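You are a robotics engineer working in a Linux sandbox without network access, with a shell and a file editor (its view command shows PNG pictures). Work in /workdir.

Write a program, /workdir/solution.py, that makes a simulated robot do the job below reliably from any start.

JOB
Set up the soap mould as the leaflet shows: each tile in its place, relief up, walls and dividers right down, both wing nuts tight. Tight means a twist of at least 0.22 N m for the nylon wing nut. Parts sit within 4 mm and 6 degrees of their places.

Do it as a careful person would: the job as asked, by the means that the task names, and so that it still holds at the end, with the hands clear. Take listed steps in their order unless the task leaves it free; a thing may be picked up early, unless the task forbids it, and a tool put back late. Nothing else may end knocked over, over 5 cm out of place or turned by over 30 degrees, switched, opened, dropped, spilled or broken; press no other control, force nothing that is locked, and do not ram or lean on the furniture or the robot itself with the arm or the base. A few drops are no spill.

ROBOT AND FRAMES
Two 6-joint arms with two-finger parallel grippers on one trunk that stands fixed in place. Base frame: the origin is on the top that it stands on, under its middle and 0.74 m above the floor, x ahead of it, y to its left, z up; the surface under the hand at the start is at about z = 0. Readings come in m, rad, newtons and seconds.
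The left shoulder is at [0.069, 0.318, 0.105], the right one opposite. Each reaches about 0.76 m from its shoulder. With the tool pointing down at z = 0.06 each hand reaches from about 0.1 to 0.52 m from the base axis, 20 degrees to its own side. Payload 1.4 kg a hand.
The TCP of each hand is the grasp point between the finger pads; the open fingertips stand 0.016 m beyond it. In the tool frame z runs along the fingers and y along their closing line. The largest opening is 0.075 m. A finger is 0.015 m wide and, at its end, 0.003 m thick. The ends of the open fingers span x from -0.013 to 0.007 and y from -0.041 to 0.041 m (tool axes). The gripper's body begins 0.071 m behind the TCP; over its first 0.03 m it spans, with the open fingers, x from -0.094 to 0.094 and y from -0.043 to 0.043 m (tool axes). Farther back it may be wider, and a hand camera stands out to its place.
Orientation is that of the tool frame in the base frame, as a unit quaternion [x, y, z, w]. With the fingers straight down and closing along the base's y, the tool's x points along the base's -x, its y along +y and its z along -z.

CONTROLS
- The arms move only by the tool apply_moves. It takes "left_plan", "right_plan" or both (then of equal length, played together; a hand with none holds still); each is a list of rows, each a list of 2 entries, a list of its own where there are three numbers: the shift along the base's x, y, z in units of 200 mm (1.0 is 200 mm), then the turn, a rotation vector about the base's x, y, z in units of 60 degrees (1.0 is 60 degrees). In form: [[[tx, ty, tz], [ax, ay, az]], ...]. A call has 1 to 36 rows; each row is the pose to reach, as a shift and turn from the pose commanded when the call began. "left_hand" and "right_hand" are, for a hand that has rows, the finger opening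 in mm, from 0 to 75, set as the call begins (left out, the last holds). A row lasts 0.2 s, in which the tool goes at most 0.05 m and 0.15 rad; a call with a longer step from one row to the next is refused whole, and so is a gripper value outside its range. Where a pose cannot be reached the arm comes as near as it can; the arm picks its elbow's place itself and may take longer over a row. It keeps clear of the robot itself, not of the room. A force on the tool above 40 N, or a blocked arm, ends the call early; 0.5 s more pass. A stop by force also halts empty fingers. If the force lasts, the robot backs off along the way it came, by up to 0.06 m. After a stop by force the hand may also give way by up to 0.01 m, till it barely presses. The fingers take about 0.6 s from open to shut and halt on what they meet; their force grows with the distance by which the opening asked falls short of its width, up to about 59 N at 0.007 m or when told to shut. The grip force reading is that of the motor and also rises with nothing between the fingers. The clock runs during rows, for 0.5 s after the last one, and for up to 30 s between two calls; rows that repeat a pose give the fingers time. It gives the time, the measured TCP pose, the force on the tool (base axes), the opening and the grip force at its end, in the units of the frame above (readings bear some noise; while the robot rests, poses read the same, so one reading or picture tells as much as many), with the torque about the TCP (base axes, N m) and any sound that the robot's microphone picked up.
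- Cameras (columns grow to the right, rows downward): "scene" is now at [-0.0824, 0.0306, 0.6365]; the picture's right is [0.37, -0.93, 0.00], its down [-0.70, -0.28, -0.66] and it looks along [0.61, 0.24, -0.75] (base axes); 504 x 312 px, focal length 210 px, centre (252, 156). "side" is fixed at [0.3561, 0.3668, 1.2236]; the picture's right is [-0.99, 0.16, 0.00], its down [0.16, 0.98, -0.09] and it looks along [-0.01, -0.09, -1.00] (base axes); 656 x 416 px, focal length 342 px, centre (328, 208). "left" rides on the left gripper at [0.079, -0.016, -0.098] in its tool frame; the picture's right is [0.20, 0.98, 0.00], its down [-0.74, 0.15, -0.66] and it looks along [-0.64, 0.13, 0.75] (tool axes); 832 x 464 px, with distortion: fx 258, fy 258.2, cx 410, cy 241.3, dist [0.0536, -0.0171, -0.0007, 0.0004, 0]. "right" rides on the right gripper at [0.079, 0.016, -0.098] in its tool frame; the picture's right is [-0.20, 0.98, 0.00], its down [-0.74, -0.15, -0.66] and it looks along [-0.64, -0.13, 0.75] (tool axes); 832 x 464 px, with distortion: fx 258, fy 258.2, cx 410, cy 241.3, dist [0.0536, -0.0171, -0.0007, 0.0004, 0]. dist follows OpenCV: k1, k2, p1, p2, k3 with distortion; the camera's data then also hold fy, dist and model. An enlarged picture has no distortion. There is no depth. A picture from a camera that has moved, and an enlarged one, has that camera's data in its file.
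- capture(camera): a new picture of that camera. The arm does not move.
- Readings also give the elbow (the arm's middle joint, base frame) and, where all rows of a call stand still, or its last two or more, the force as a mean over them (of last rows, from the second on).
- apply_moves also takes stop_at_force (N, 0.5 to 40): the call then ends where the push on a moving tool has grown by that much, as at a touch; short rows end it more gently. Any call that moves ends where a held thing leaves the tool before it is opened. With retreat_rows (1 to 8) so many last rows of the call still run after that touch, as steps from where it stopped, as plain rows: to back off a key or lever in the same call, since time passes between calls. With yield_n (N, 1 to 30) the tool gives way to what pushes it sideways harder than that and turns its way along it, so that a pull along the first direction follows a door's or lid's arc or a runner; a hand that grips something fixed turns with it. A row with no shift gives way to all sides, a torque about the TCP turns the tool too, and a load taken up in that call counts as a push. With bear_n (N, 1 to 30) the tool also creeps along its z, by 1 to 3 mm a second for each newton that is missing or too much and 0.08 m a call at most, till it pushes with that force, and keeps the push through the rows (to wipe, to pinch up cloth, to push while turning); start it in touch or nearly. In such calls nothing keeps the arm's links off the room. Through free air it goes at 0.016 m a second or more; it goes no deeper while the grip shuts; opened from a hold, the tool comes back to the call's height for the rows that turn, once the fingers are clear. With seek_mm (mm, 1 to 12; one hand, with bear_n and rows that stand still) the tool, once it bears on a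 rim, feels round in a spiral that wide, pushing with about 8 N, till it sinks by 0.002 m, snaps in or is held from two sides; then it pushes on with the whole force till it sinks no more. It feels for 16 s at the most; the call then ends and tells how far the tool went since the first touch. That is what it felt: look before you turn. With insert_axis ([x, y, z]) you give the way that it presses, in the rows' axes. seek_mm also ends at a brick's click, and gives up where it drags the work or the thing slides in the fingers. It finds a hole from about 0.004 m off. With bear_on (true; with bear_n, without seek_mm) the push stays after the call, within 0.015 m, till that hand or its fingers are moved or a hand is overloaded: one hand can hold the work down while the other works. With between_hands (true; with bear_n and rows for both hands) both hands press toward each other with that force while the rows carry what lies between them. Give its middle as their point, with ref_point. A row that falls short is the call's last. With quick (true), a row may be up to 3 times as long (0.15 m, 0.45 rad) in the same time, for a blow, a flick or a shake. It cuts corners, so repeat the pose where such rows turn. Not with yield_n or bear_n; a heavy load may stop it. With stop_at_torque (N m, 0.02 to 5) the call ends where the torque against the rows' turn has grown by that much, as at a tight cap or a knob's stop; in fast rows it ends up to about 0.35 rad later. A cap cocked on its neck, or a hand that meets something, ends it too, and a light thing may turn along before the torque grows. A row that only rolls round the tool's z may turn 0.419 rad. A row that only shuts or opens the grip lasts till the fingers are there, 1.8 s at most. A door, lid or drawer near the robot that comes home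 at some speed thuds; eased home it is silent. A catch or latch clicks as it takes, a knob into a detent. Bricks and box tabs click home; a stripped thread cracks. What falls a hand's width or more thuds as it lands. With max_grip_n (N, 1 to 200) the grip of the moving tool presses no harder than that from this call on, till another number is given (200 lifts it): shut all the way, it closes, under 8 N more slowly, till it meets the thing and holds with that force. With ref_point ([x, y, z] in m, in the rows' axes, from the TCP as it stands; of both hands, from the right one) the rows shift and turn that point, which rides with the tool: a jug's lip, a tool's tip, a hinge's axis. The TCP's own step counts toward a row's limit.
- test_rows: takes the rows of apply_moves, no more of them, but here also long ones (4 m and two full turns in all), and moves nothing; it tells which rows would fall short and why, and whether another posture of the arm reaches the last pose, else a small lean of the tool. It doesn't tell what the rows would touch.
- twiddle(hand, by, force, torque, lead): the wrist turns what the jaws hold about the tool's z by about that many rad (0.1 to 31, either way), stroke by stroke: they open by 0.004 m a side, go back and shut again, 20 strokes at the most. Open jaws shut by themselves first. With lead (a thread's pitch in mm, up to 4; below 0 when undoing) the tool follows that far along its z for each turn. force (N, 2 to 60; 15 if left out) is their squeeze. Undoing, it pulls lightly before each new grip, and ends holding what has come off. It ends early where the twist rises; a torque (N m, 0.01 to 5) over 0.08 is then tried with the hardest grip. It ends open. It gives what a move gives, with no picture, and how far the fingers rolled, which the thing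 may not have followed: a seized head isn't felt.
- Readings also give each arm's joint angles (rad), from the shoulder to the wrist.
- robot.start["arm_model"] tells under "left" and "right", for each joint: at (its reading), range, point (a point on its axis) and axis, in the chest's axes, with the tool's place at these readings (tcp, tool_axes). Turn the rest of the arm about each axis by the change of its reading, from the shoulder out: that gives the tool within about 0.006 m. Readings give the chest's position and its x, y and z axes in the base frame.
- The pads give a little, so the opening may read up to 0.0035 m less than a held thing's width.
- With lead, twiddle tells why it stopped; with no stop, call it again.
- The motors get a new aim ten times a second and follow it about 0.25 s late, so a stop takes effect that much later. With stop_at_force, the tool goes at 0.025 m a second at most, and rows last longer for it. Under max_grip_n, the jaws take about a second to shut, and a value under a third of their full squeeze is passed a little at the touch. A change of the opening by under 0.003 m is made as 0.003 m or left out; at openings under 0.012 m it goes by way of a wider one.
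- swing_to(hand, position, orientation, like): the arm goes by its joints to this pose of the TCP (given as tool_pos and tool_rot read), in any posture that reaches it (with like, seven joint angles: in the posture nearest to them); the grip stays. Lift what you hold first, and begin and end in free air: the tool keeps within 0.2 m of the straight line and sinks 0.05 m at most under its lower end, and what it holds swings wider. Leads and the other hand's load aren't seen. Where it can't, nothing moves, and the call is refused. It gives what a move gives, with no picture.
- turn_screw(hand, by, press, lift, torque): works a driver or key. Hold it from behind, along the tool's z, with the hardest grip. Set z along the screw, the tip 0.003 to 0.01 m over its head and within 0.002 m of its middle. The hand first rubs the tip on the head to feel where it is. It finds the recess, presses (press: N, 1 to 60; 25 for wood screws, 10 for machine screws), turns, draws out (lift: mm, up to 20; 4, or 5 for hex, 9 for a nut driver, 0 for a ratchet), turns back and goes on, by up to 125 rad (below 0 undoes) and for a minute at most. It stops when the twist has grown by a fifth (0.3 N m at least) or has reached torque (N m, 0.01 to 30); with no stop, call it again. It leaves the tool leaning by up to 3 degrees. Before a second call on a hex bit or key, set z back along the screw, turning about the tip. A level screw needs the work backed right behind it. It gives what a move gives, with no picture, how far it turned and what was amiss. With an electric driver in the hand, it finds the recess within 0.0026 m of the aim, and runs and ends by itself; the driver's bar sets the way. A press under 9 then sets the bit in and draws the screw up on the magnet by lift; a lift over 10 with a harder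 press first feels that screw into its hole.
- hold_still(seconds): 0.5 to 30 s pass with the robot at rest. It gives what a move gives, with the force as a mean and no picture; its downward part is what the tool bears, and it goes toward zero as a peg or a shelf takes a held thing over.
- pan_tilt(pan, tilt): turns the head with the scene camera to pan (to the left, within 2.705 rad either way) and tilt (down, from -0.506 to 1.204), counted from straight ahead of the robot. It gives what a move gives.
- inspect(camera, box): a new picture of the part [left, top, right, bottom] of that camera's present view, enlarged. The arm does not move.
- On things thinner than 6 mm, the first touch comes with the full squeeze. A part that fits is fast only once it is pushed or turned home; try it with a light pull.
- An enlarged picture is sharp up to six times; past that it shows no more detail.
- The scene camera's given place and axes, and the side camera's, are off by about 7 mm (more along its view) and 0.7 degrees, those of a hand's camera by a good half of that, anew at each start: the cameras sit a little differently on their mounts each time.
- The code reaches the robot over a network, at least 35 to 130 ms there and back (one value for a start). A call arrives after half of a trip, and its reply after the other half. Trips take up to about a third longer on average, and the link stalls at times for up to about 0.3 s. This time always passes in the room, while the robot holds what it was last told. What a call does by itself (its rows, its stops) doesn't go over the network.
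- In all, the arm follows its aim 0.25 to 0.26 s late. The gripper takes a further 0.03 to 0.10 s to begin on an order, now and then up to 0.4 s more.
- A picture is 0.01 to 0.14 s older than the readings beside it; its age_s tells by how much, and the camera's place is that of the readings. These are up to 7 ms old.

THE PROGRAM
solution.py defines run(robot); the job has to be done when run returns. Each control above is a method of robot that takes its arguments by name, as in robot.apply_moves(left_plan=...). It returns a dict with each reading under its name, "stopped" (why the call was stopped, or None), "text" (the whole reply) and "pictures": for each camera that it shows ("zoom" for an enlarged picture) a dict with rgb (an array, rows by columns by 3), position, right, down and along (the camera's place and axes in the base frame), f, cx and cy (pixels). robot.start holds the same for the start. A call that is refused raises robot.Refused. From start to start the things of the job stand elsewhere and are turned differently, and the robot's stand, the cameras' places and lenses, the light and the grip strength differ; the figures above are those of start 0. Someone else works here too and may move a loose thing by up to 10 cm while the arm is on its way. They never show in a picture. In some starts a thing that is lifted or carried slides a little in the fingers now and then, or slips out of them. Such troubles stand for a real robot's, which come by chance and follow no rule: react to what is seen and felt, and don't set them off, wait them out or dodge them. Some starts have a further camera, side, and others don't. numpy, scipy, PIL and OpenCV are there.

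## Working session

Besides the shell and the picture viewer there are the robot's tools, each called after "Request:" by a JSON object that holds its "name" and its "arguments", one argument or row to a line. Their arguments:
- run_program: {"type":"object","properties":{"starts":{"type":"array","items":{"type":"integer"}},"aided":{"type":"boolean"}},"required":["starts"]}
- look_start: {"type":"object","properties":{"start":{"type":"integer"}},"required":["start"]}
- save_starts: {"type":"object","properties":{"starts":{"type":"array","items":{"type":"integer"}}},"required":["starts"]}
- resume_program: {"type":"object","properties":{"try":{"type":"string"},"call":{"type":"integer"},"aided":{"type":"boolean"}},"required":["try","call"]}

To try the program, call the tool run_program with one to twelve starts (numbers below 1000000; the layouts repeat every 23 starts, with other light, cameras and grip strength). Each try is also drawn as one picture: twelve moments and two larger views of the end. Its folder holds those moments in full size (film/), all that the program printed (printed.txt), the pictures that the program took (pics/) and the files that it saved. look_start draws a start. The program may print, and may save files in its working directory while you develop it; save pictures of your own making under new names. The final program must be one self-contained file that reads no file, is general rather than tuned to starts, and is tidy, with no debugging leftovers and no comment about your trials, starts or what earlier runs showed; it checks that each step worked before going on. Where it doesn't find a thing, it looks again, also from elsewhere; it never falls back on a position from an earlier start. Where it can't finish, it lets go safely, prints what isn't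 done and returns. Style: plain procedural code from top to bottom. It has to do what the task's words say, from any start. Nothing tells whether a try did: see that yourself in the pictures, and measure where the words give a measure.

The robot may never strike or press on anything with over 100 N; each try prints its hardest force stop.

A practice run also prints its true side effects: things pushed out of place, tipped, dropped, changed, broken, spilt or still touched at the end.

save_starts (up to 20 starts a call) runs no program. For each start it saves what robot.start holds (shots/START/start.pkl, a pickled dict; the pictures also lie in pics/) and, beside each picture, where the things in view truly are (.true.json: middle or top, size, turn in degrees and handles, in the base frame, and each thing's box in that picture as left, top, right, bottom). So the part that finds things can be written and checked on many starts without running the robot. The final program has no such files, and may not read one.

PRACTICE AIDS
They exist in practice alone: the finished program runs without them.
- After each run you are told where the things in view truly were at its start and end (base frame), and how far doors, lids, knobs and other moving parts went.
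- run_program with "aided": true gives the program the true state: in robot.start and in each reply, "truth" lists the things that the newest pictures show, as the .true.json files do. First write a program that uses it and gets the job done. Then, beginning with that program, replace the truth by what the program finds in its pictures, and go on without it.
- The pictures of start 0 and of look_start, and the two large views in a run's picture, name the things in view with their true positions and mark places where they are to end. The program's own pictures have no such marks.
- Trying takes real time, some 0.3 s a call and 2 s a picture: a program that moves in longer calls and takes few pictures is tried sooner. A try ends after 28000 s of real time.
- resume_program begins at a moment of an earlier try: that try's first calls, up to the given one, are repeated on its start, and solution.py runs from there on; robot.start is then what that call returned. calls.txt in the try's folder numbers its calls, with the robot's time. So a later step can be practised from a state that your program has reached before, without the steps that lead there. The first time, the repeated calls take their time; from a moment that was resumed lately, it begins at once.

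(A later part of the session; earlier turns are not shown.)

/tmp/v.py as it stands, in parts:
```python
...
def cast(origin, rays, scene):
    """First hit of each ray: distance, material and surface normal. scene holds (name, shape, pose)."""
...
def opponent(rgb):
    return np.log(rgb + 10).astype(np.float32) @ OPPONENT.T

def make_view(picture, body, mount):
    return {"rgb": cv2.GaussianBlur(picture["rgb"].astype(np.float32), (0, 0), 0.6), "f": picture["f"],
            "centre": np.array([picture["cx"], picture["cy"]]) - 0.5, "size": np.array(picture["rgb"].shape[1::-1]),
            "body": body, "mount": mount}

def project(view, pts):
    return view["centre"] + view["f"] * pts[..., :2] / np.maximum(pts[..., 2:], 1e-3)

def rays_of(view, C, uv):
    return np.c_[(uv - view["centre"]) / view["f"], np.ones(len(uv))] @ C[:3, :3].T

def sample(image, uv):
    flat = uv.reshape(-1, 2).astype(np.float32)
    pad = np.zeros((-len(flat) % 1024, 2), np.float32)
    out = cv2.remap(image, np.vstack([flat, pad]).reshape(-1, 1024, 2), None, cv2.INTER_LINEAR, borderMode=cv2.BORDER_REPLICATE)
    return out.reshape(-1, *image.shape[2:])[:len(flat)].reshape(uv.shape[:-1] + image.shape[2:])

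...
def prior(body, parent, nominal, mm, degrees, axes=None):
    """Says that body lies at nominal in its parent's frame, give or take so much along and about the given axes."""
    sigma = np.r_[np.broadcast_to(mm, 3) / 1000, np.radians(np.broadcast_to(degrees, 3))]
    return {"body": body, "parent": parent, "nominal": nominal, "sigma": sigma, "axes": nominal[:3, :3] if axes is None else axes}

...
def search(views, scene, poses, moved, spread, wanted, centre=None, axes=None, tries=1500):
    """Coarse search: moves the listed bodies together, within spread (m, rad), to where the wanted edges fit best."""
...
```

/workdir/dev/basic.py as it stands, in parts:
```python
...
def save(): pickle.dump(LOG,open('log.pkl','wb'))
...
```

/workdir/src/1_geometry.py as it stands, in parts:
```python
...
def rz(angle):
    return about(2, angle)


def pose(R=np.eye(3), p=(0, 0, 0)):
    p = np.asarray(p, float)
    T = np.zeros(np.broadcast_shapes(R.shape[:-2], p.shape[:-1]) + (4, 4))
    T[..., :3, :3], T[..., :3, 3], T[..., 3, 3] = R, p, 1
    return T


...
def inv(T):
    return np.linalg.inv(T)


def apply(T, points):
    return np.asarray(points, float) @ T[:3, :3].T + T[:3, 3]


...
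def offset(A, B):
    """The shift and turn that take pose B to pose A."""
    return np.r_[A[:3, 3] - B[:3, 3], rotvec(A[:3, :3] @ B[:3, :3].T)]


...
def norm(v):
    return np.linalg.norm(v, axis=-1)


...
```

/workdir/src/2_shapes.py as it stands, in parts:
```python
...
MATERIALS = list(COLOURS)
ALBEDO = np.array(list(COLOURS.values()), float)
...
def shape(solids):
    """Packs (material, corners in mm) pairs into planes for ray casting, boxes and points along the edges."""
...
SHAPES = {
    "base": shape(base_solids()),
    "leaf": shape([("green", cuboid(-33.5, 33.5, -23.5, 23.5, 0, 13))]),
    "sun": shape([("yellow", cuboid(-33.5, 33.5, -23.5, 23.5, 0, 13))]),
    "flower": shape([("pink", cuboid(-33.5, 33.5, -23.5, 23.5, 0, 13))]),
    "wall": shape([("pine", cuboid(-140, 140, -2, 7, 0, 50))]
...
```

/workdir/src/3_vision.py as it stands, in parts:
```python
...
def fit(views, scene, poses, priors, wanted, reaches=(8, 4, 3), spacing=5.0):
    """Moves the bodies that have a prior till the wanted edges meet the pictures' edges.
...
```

Request:
{"name": "run_program", "arguments": {
  "starts": [23,25,28,35,42,44]
}}

```text
start 23: the program ran to its end; ended at 19 s after 22 calls; force stops 0; side effects: none; picture: runs/010_start23/film.png
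truly, at the start (base frame, m): mould base middle [0.321, 0.231, 0.047], turned -87.0 degrees; flower tile middle [0.439, -0.014, 0.007], turned -93.0 degrees; sun tile middle [0.609, -0.058, 0.007], turned -65.0 degrees; leaf tile middle [0.464, -0.178, 0.007], turned -37.0 degrees; leaf tile middle [0.515, 0.02, 0.007], turned 0.0 degrees; sun tile middle [0.315, -0.1, 0.007], turned 68.0 degrees; flower tile middle [0.701, -0.074, 0.007], turned -86.0 degrees; long divider middle [0.358, 0.537, 0.03], turned 7.0 degrees; side wall middle [0.364, 0.433, 0.025], turned -3.0 degrees; end block middle [0.217, -0.037, 0.025], turned -50.0 degrees; short divider middle [0.283, 0.576, 0.03], turned 7.0 degrees; clamp cleat middle [0.222, 0.73, 0.012], turned 141.0 degrees; side wall middle [0.338, 0.481, 0.025], turned 1.0 degrees; end block middle [0.346, -0.297, 0.025], turned -26.0 degrees; short divider middle [0.422, 0.593, 0.03], turned 7.0 degrees; clamp cleat middle [0.444, 0.707, 0.012], turned 11.0 degrees
truly, at the end (base frame, m): mould base middle [0.321, 0.231, 0.047], turned -87.0 degrees; flower tile middle [0.439, -0.014, 0.007], turned -93.0 degrees; sun tile middle [0.609, -0.058, 0.007], turned -65.0 degrees; leaf tile middle [0.464, -0.178, 0.007], turned -37.0 degrees; leaf tile middle [0.515, 0.02, 0.007], turned 0.0 degrees; sun tile middle [0.315, -0.1, 0.007], turned 68.0 degrees; flower tile middle [0.701, -0.074, 0.007], turned -86.0 degrees; long divider middle [0.358, 0.537, 0.03], turned 7.0 degrees; side wall middle [0.364, 0.433, 0.025], turned -3.0 degrees; end block middle [0.217, -0.037, 0.025], turned -50.0 degrees; short divider middle [0.283, 0.576, 0.03], turned 7.0 degrees; clamp cleat middle [0.222, 0.73, 0.012], turned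 141.0 degrees; side wall middle [0.338, 0.481, 0.025], turned 1.0 degrees; end block middle [0.346, -0.297, 0.025], turned -26.0 degrees; short divider middle [0.422, 0.593, 0.03], turned 7.0 degrees; clamp cleat middle [0.444, 0.707, 0.012], turned 11.0 degrees

start 25: the program ran to its end; ended at 17 s after 22 calls; force stops 0; side effects: none; picture: runs/010_start25/film.png
truly, at the start (base frame, m): mould base middle [0.234, -0.049, 0.047], turned 159.0 degrees; flower tile middle [0.346, -0.232, 0.007], turned 176.0 degrees; sun tile middle [0.51, -0.32, 0.007], turned 21.0 degrees; leaf tile middle [0.326, -0.542, 0.007], turned -146.0 degrees; leaf tile middle [0.476, -0.223, 0.007], turned -1.0 degrees; sun tile middle [0.244, -0.232, 0.007], turned 173.0 degrees; flower tile middle [0.41, -0.413, 0.007], turned -35.0 degrees; long divider middle [0.356, 0.271, 0.03], turned 0.0 degrees; side wall middle [0.376, 0.128, 0.025], turned -4.0 degrees; end block middle [0.18, -0.379, 0.025], turned -21.0 degrees; short divider middle [0.286, 0.319, 0.03], turned 0.0 degrees; clamp cleat middle [0.171, 0.406, 0.012], turned -59.0 degrees; side wall middle [0.365, 0.202, 0.025], turned -11.0 degrees; end block middle [0.53, -0.533, 0.025], turned 20.0 degrees; short divider middle [0.426, 0.319, 0.03], turned 0.0 degrees; clamp cleat middle [0.374, 0.416, 0.012], turned -82.0 degrees
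truly, at the end (base frame, m): mould base middle [0.234, -0.049, 0.047], turned 159.0 degrees; flower tile middle [0.346, -0.232, 0.007], turned 176.0 degrees; sun tile middle [0.51, -0.32, 0.007], turned 21.0 degrees; leaf tile middle [0.326, -0.542, 0.007], turned -146.0 degrees; leaf tile middle [0.476, -0.223, 0.007], turned -1.0 degrees; sun tile middle [0.244, -0.232, 0.007], turned 173.0 degrees; flower tile middle [0.41, -0.413, 0.007], turned -35.0 degrees; long divider middle [0.356, 0.271, 0.03], turned 0.0 degrees; side wall middle [0.376, 0.128, 0.025], turned -4.0 degrees; end block middle [0.18, -0.379, 0.025], turned -21.0 degrees; short divider middle [0.286, 0.319, 0.03], turned 0.0 degrees; clamp cleat middle [0.171, 0.406, 0.012], turned -59.0 degrees; side wall middle [0.365, 0.202, 0.025], turned -11.0 degrees; end block middle [0.53, -0.533, 0.025], turned 20.0 degrees; short divider middle [0.426, 0.319, 0.03], turned 0.0 degrees; clamp cleat middle [0.374, 0.416, 0.012], turned -82.0 degrees

start 28: the program ran to its end; ended at 18 s after 22 calls; force stops 0; side effects: none; picture: runs/010_start28/film.png
truly, at the start (base frame, m): mould base middle [0.339, 0.239, 0.047], turned -88.0 degrees; flower tile middle [0.48, 0.088, 0.007], turned 0.0 degrees; sun tile middle [0.53, -0.058, 0.007], turned -11.0 degrees; leaf tile middle [0.3, -0.191, 0.007], turned -31.0 degrees; leaf tile middle [0.515, 0.02, 0.007], turned 0.0 degrees; sun tile middle [0.401, 0.016, 0.007], turned 19.0 degrees; flower tile middle [0.508, -0.146, 0.007], turned 16.0 degrees; long divider middle [0.425, 0.521, 0.03], turned 2.0 degrees; side wall middle [0.424, 0.437, 0.025], turned 0.0 degrees; end block middle [0.303, -0.062, 0.025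], turned 142.0 degrees; short divider middle [0.354, 0.567, 0.03], turned 2.0 degrees; clamp cleat middle [0.32, 0.657, 0.012], turned -97.0 degrees; side wall middle [0.38, 0.47, 0.025], turned 0.0 degrees; end block middle [0.521, -0.281, 0.025], turned -135.0 degrees; short divider middle [0.494, 0.571, 0.03], turned 2.0 degrees; clamp cleat middle [0.495, 0.63, 0.012], turned -90.0 degrees
truly, at the end (base frame, m): mould base middle [0.339, 0.239, 0.047], turned -88.0 degrees; flower tile middle [0.48, 0.088, 0.007], turned 0.0 degrees; sun tile middle [0.53, -0.058, 0.007], turned -11.0 degrees; leaf tile middle [0.3, -0.191, 0.007], turned -31.0 degrees; leaf tile middle [0.515, 0.02, 0.007], turned 0.0 degrees; sun tile middle [0.401, 0.016, 0.007], turned 19.0 degrees; flower tile middle [0.508, -0.146, 0.007], turned 16.0 degrees; long divider middle [0.425, 0.521, 0.03], turned 2.0 degrees; side wall middle [0.424, 0.437, 0.025], turned 0.0 degrees; end block middle [0.303, -0.062, 0.025], turned 142.0 degrees; short divider middle [0.354, 0.567, 0.03], turned 2.0 degrees; clamp cleat middle [0.32, 0.657, 0.012], turned -97.0 degrees; side wall middle [0.38, 0.47, 0.025], turned 0.0 degrees; end block middle [0.521, -0.281, 0.025], turned -135.0 degrees; short divider middle [0.494, 0.571, 0.03], turned 2.0 degrees; clamp cleat middle [0.495, 0.63, 0.012], turned -90.0 degrees

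start 35: the program ran to its end; ended at 19 s after 22 calls; force stops 0; side effects: none; picture: runs/010_start35/film.png
truly, at the start (base frame, m): mould base middle [0.238, -0.005, 0.047], turned 180.0 degrees; flower tile middle [0.349, -0.163, 0.007], turned 128.0 degrees; sun tile middle [0.53, -0.267, 0.007], turned -1.0 degrees; leaf tile middle [0.255, -0.319, 0.007], turned -13.0 degrees; leaf tile middle [0.462, -0.175, 0.007], turned 6.0 degrees; sun tile middle [0.256, -0.203, 0.007], turned 71.0 degrees; flower tile middle [0.615, -0.257, 0.007], turned 91.0 degrees; long divider middle [0.315, 0.323, 0.03], turned 8.0 degrees; side wall middle [0.239, 0.161, 0.025], turned -16.0 degrees; end block middle [0.256, -0.414, 0.025], turned 68.0 degrees; short divider middle [0.24, 0.361, 0.03], turned 8.0 degrees; clamp cleat middle [0.203, 0.487, 0.012], turned -85.0 degrees; side wall middle [0.354, 0.248, 0.025], turned 2.0 degrees; end block middle [0.411, -0.46, 0.025], turned 67.0 degrees; short divider middle [0.378, 0.38, 0.03], turned 8.0 degrees; clamp cleat middle [0.388, 0.474, 0.012], turned -107.0 degrees
truly, at the end (base frame, m): mould base middle [0.238, -0.005, 0.047], turned 180.0 degrees; flower tile middle [0.349, -0.163, 0.007], turned 128.0 degrees; sun tile middle [0.53, -0.267, 0.007], turned -1.0 degrees; leaf tile middle [0.255, -0.319, 0.007], turned -13.0 degrees; leaf tile middle [0.462, -0.175, 0.007], turned 6.0 degrees; sun tile middle [0.256, -0.203, 0.007], turned 71.0 degrees; flower tile middle [0.615, -0.257, 0.007], turned 91.0 degrees; long divider middle [0.315, 0.323, 0.03], turned 8.0 degrees; side wall middle [0.239, 0.161, 0.025], turned -16.0 degrees; end block middle [0.256, -0.414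, 0.025], turned 68.0 degrees; short divider middle [0.24, 0.361, 0.03], turned 8.0 degrees; clamp cleat middle [0.203, 0.487, 0.012], turned -85.0 degrees; side wall middle [0.354, 0.248, 0.025], turned 2.0 degrees; end block middle [0.411, -0.46, 0.025], turned 67.0 degrees; short divider middle [0.378, 0.38, 0.03], turned 8.0 degrees; clamp cleat middle [0.388, 0.474, 0.012], turned -107.0 degrees

start 42: the program ran to its end; ended at 18 s after 22 calls; force stops 0; side effects: none; picture: runs/010_start42/film.png
truly, at the start (base frame, m): mould base middle [0.326, 0.229, 0.047], turned -91.0 degrees; flower tile middle [0.312, 0.007, 0.007], turned -28.0 degrees; sun tile middle [0.548, -0.047, 0.007], turned -1.0 degrees; leaf tile middle [0.373, -0.127, 0.007], turned 6.0 degrees; leaf tile middle [0.517, 0.051, 0.007], turned -71.0 degrees; sun tile middle [0.418, -0.056, 0.007], turned -10.0 degrees; flower tile middle [0.529, -0.17, 0.007], turned 57.0 degrees; long divider middle [0.393, 0.508, 0.03], turned -2.0 degrees; side wall middle [0.341, 0.411, 0.025], turned -2.0 degrees; end block middle [0.293, -0.115, 0.025], turned 14.0 degrees; short divider middle [0.324, 0.558, 0.03], turned -2.0 degrees; clamp cleat middle [0.347, 0.726, 0.012], turned -179.0 degrees; side wall middle [0.428, 0.457, 0.025], turned 4.0 degrees; end block middle [0.154, 0.042, 0.025], turned 97.0 degrees; short divider middle [0.464, 0.554, 0.03], turned -2.0 degrees; clamp cleat middle [0.474, 0.677, 0.012], turned 39.0 degrees
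truly, at the end (base frame, m): mould base middle [0.326, 0.229, 0.047], turned -91.0 degrees; flower tile middle [0.312, 0.007, 0.007], turned -28.0 degrees; sun tile middle [0.548, -0.047, 0.007], turned -1.0 degrees; leaf tile middle [0.373, -0.127, 0.007], turned 6.0 degrees; leaf tile middle [0.517, 0.051, 0.007], turned -71.0 degrees; sun tile middle [0.418, -0.056, 0.007], turned -10.0 degrees; flower tile middle [0.529, -0.17, 0.007], turned 57.0 degrees; long divider middle [0.393, 0.508, 0.03], turned -2.0 degrees; side wall middle [0.341, 0.411, 0.025], turned -2.0 degrees; end block middle [0.293, -0.115, 0.025], turned 14.0 degrees; short divider middle [0.324, 0.558, 0.03], turned -2.0 degrees; clamp cleat middle [0.347, 0.726, 0.012], turned -179.0 degrees; side wall middle [0.428, 0.457, 0.025], turned 4.0 degrees; end block middle [0.154, 0.042, 0.025], turned 97.0 degrees; short divider middle [0.464, 0.554, 0.03], turned -2.0 degrees; clamp cleat middle [0.474, 0.677, 0.012], turned 39.0 degrees

start 44: the program ran to its end; ended at 18 s after 22 calls; force stops 0; side effects: none; picture: runs/010_start44/film.png
truly, at the start (base frame, m): mould base middle [0.219, 0.131, 0.047], turned 96.0 degrees; flower tile middle [0.409, -0.057, 0.007], turned -5.0 degrees; sun tile middle [0.593, -0.139, 0.007], turned -2.0 degrees; leaf tile middle [0.382, -0.239, 0.007], turned -20.0 degrees; leaf tile middle [0.515, -0.053, 0.007], turned -14.0 degrees; sun tile middle [0.495, -0.141, 0.007], turned 157.0 degrees; flower tile middle [0.45, -0.331, 0.007], turned 169.0 degrees; long divider middle [0.395, 0.429, 0.03], turned -2.0 degrees; side wall middle [0.393, 0.326, 0.025], turned -1.0 degrees; end block middle [0.201, -0.206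, 0.025], turned 62.0 degrees; short divider middle [0.326, 0.479, 0.03], turned -2.0 degrees; clamp cleat middle [0.169, 0.519, 0.012], turned -91.0 degrees; side wall middle [0.408, 0.38, 0.025], turned -1.0 degrees; end block middle [0.323, -0.115, 0.025], turned 167.0 degrees; short divider middle [0.466, 0.475, 0.03], turned -2.0 degrees; clamp cleat middle [0.485, 0.556, 0.012], turned -72.0 degrees
truly, at the end (base frame, m): mould base middle [0.219, 0.131, 0.047], turned 96.0 degrees; flower tile middle [0.409, -0.057, 0.007], turned -5.0 degrees; sun tile middle [0.593, -0.139, 0.007], turned -2.0 degrees; leaf tile middle [0.382, -0.239, 0.007], turned -20.0 degrees; leaf tile middle [0.515, -0.053, 0.007], turned -14.0 degrees; sun tile middle [0.495, -0.141, 0.007], turned 157.0 degrees; flower tile middle [0.45, -0.331, 0.007], turned 169.0 degrees; long divider middle [0.395, 0.429, 0.03], turned -2.0 degrees; side wall middle [0.393, 0.326, 0.025], turned -1.0 degrees; end block middle [0.201, -0.206, 0.025], turned 62.0 degrees; short divider middle [0.326, 0.479, 0.03], turned -2.0 degrees; clamp cleat middle [0.169, 0.519, 0.012], turned -91.0 degrees; side wall middle [0.408, 0.38, 0.025], turned -1.0 degrees; end block middle [0.323, -0.115, 0.025], turned 167.0 degrees; short divider middle [0.466, 0.475, 0.03], turned -2.0 degrees; clamp cleat middle [0.485, 0.556, 0.012], turned -72.0 degrees
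```

```bash
cd /workdir; cat > dev/t.py <<'E'
import pickle,numpy as np,cv2,glob
from PIL import Image
rows=[]
for s in (23,25,42):
    L=pickle.load(open(f'runs/010_start{s}/log.pkl','rb'))
    r=[]
    for q in L['wide']:
        if s==23: print([(p['f'],p['cx'],p['cy'],p['rgb'].shape) for p in q])
        r.append(np.vstack([np.hstack([q[0]['rgb'],q[1]['rgb']]),np.hstack([q[2]['rgb'],q[3]['rgb']])]))
    rows.append(np.hstack(r[::-1]))
Image.fromarray(cv2.resize(np.vstack(rows),None,fx=0.85,fy=0.85,interpolation=cv2.INTER_AREA)).save('dev/a.png')
E
python dev/t.py
```

```text
[(418.5, 504.0, 312.0, (312, 504, 3)), (418.5, 0.0, 312.0, (312, 504, 3)), (418.5, 504.0, 0.0, (312, 504, 3)), (418.5, 0.0, 0.0, (312, 504, 3))]
[(418.5, 504.0, 312.0, (312, 504, 3)), (418.5, 0.0, 312.0, (312, 504, 3)), (418.5, 504.0, 0.0, (312, 504, 3)), (418.5, 0.0, 0.0, (312, 504, 3))]
```

View /workdir/dev/a.png

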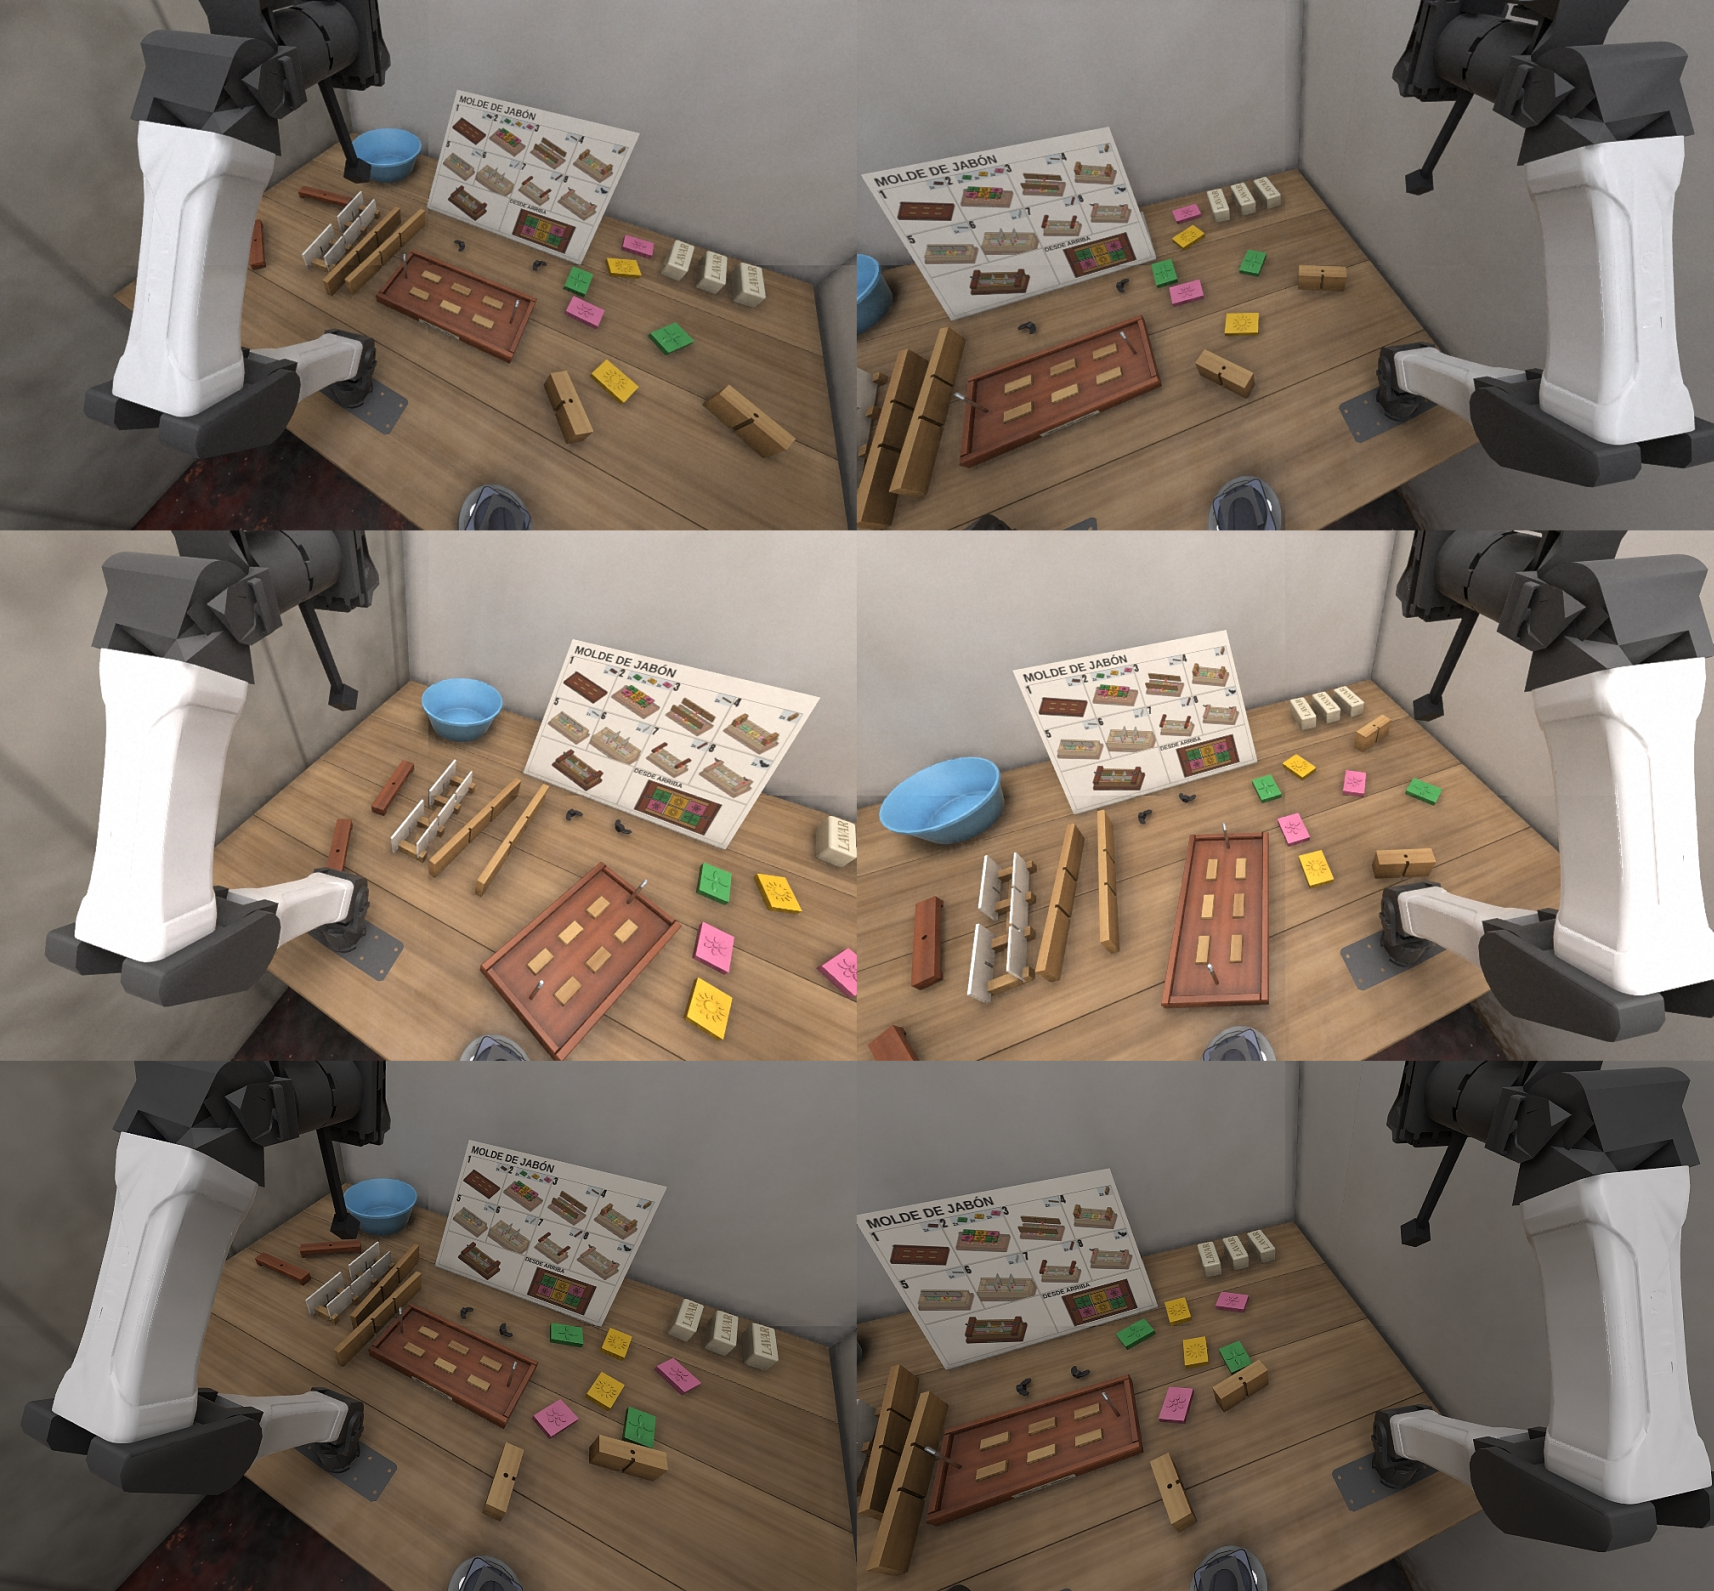

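```bash
cd /workdir; cat > dev/lib.py <<'E'
import pickle,time,json,sys,glob,os
from PIL import Image
for f in sorted(glob.glob('/workdir/src/[0-9]*.py')): exec(compile(open(f).read(),f,'exec'))
np.set_printoptions(precision=2,suppress=True,linewidth=200)
NAME={'mould base':'base','side wall':'wall','end block':'block','long divider':'long divider','short divider':'short divider','clamp cleat':'cleat','sun tile':'sun','leaf tile':'leaf','flower tile':'flower'}
LAY=json.load(open('/workdir/dev/layouts.json'))
def truth_of(s): return [(NAME[t['name']],pose(rz(np.radians(t['yaw'])),t['centre'][:2]+[t['foot_top_z'][0]])) for t in LAY[str(s%23)]]
def sheet(ims,cols,out='/workdir/dev/a.png',scale=1):
    h=max(i.shape[0] for i in ims);w=max(i.shape[1] for i in ims)
    M=np.zeros((h*((len(ims)+cols-1)//cols),w*cols,3),np.uint8)
    for k,i in enumerate(ims): M[(k//cols)*h:,(k%cols)*w:][:i.shape[0],:i.shape[1]]=i
    Image.fromarray(cv2.resize(M,None,fx=scale,fy=scale,interpolation=cv2.INTER_AREA)).save(out)
def diff(A,B): d=offset(A,B); return np.r_[d[:3]*1e3,np.degrees(d[3:])]
def stitched(q): return dict(q[0],rgb=np.vstack([np.hstack([q[0]['rgb'],q[1]['rgb']]),np.hstack([q[2]['rgb'],q[3]['rgb']])]))
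E
cat > dev/t.py <<'E'
exec(open('dev/lib.py').read())
stat={}
for s in range(23):
  for src in ('shot','wide'):
    if src=='shot': pics=[pickle.load(open(f'shots/{s}/start.pkl','rb'))['pictures']['scene']]; continue
    elif os.path.exists(f'runs/010_start{s+23}/log.pkl'): pics=[stitched(q) for q in pickle.load(open(f'runs/010_start{s+23}/log.pkl','rb'))['wide']]
    else: continue
    for p in pics[1:]:
        v=make_view(p,'head',np.eye(4)); C=v['reported']
        tr=truth_of(s); poses={str(i):T for i,(k,T) in enumerate(tr)}; poses['head']=C
        scene=[(str(i),SHAPES[k],np.eye(4)) for i,(k,T) in enumerate(tr)]; names=set(poses)-{'head'}
        ps=search([v],scene,poses,['head'],names,7,0.8); r=fit([v],scene,ps,[prior('head',None,C,8,1)],names); C=r['poses']['head']
        uv=np.stack(np.meshgrid(np.arange(0,1008,1.0),np.arange(0,624,1.0)),-1).reshape(-1,2)
        rays=rays_of(v,C,uv); d,m,n=cast(C[:3,3],rays,[(a,b,poses[a]) for a,b,_ in scene])
        hit=C[:3,3]+rays*(-C[2,3]/rays[:,2:])
        tab=(m==0)&(hit[:,0]>0.15)&(hit[:,0]<0.52)&(np.abs(hit[:,1])<0.45)
        rgb=v['rgb'].reshape(-1,3); med=np.median(rgb[tab],0)
        o=opponent(rgb*ALBEDO[0]/med)-opponent(ALBEDO[0])
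        print(s,'table',med,np.percentile(o[tab],[5,95],axis=0).T.ravel())
        for k,name in enumerate(MATERIALS):
            for face,sel in(('top',n[:,2]>0.9),('side',n[:,2]<0.1)):
                mask=cv2.erode(((m==k)&sel).reshape(624,1008).astype(np.uint8),np.ones((2,2))).ravel()>0
                if k and mask.sum()>20: stat.setdefault((name,face),[]).append(np.percentile(o[mask],[15,50,85],axis=0).T.ravel())
for k,v in stat.items():
    if k[0] in('room','unknown','steel','hole'): continue
    v=np.array(v); print(k,'L',v[:,:3].mean(0),'a',v[:,3:6].mean(0),'b',v[:,6:].mean(0),'sd',v[:,1::3].std(0))
E
python dev/t.py
```

```text
0 table [117.17  95.12  73.13] [-0.24  0.14 -0.06  0.05 -0.08  0.07]
2 table [162.09 128.71  97.1 ] [-0.25  0.13 -0.05  0.05 -0.07  0.06]
5 table [117.31  93.78  68.62] [-0.22  0.13 -0.05  0.05 -0.06  0.07]
12 table [109.92  90.3   70.64] [-0.24  0.14 -0.05  0.04 -0.07  0.05]
19 table [99.74 80.06 60.24] [-0.23  0.13 -0.05  0.04 -0.07  0.07]
21 table [121.5   99.88  75.59] [-0.23  0.12 -0.05  0.04 -0.07  0.06]
('red', 'top') L [-0.27 -0.15 -0.06] a [0.43 0.52 0.6 ] b [-0.14 -0.07  0.01] sd [0.05 0.05 0.04]
('red', 'side') L [-0.95 -0.81 -0.42] a [0.21 0.68 0.82] b [-0.05  0.19  0.29] sd [0.02 0.08 0.06]
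('pine', 'top') L [0.15 0.23 0.3 ] a [0.   0.04 0.09] b [0.14 0.19 0.23] sd [0.02 0.02 0.01]
('pine', 'side') L [-0.7  -0.45 -0.3 ] a [0.16 0.21 0.25] b [0.25 0.33 0.39] sd [0.05 0.02 0.03]
('white', 'top') L [0.48 0.56 0.61] a [-0.44 -0.43 -0.4 ] b [-0.44 -0.42 -0.4 ] sd [0.03 0.03 0.02]
('white', 'side') L [-0.19  0.01  0.16] a [-0.33 -0.3  -0.17] b [-0.34 -0.31 -0.19] sd [0.04 0.02 0.01]
('pink', 'top') L [0.28 0.35 0.39] a [0.79 0.87 0.93] b [-1.03 -1.   -0.96] sd [0.03 0.02 0.01]
('pink', 'side') L [-0.5  -0.39 -0.31] a [0.69 0.99 1.2 ] b [-1.01 -0.85 -0.56] sd [0.04 0.03 0.04]
('yellow', 'top') L [0.11 0.19 0.24] a [-0.    0.03  0.06] b [1.44 1.64 1.88] sd [0.02 0.02 0.09]
('yellow', 'side') L [-0.72 -0.57 -0.41] a [0.13 0.19 0.25] b [1.02 1.85 2.66] sd [0.04 0.01 0.18]
('green', 'top') L [-0.08 -0.02  0.01] a [-2.08 -2.01 -1.86] b [0.46 0.53 0.57] sd [0.02 0.02 0.01]
('green', 'side') L [-0.88 -0.74 -0.57] a [-2.02 -1.58 -0.87] b [0.46 0.68 0.84] sd [0.04 0.14 0.06]
```

```bash
cd /workdir; cat > dev/t.py <<'E'
exec(open('dev/lib.py').read())
TINTS={"table":[(0,0,0),(-0.45,0.0,0.02)],"red":[(-0.15,0.52,-0.07),(-0.8,0.68,0.19)],"pine":[(0.23,0.04,0.19),(-0.45,0.21,0.33)],"white":[(0.56,-0.43,-0.42),(0,-0.3,-0.31)],
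"pink":[(0.35,0.87,-1.0),(-0.39,1.0,-0.85)],"yellow":[(0.19,0.03,1.64),(-0.57,0.19,1.85)],"green":[(-0.02,-2.0,0.53),(-0.74,-1.6,0.68)],"black":[(-0.9,-0.38,-0.5),(-1.4,-0.25,-0.3)],"room":[(0.2,-1.9,-1.0)]}
show={"table":(90,90,90),"red":(255,0,0),"pine":(255,200,100),"white":(255,255,255),"pink":(255,0,255),"yellow":(255,255,0),"green":(0,255,0),"black":(0,0,0),"room":(0,0,255)}
ims=[]
for s in (42,25,35):
    p=stitched(pickle.load(open(f'runs/010_start{s}/log.pkl','rb'))['wide'][1])
    v=make_view(p,'head',np.eye(4)); C=v['reported']
    X=np.array([(x,y,0) for x in np.arange(0.12,0.52,0.01) for y in np.arange(-0.3,0.4,0.01)])
    uv=project(v,apply(inv(C),X)); uv=uv[((uv>0)&(uv<v['size'])).all(1)]
    med=np.median(sample(v['rgb'],uv),0)
    o=opponent(v['rgb']*ALBEDO[0]/med)-opponent(ALBEDO[0])
    D=np.array([np.min([norm((o-np.array(t))*[0.25,1,1]) for t in ts],0) for ts in TINTS.values()])
    ims.append(np.array(list(show.values()),np.uint8)[D.argmin(0)][100:600,250:1000]); ims.append(np.clip(v['rgb']*ALBEDO[0]/med,0,255).astype(np.uint8)[100:600,250:1000])
sheet(ims,2)
E
python dev/t.py
```

```text
(no output)
```

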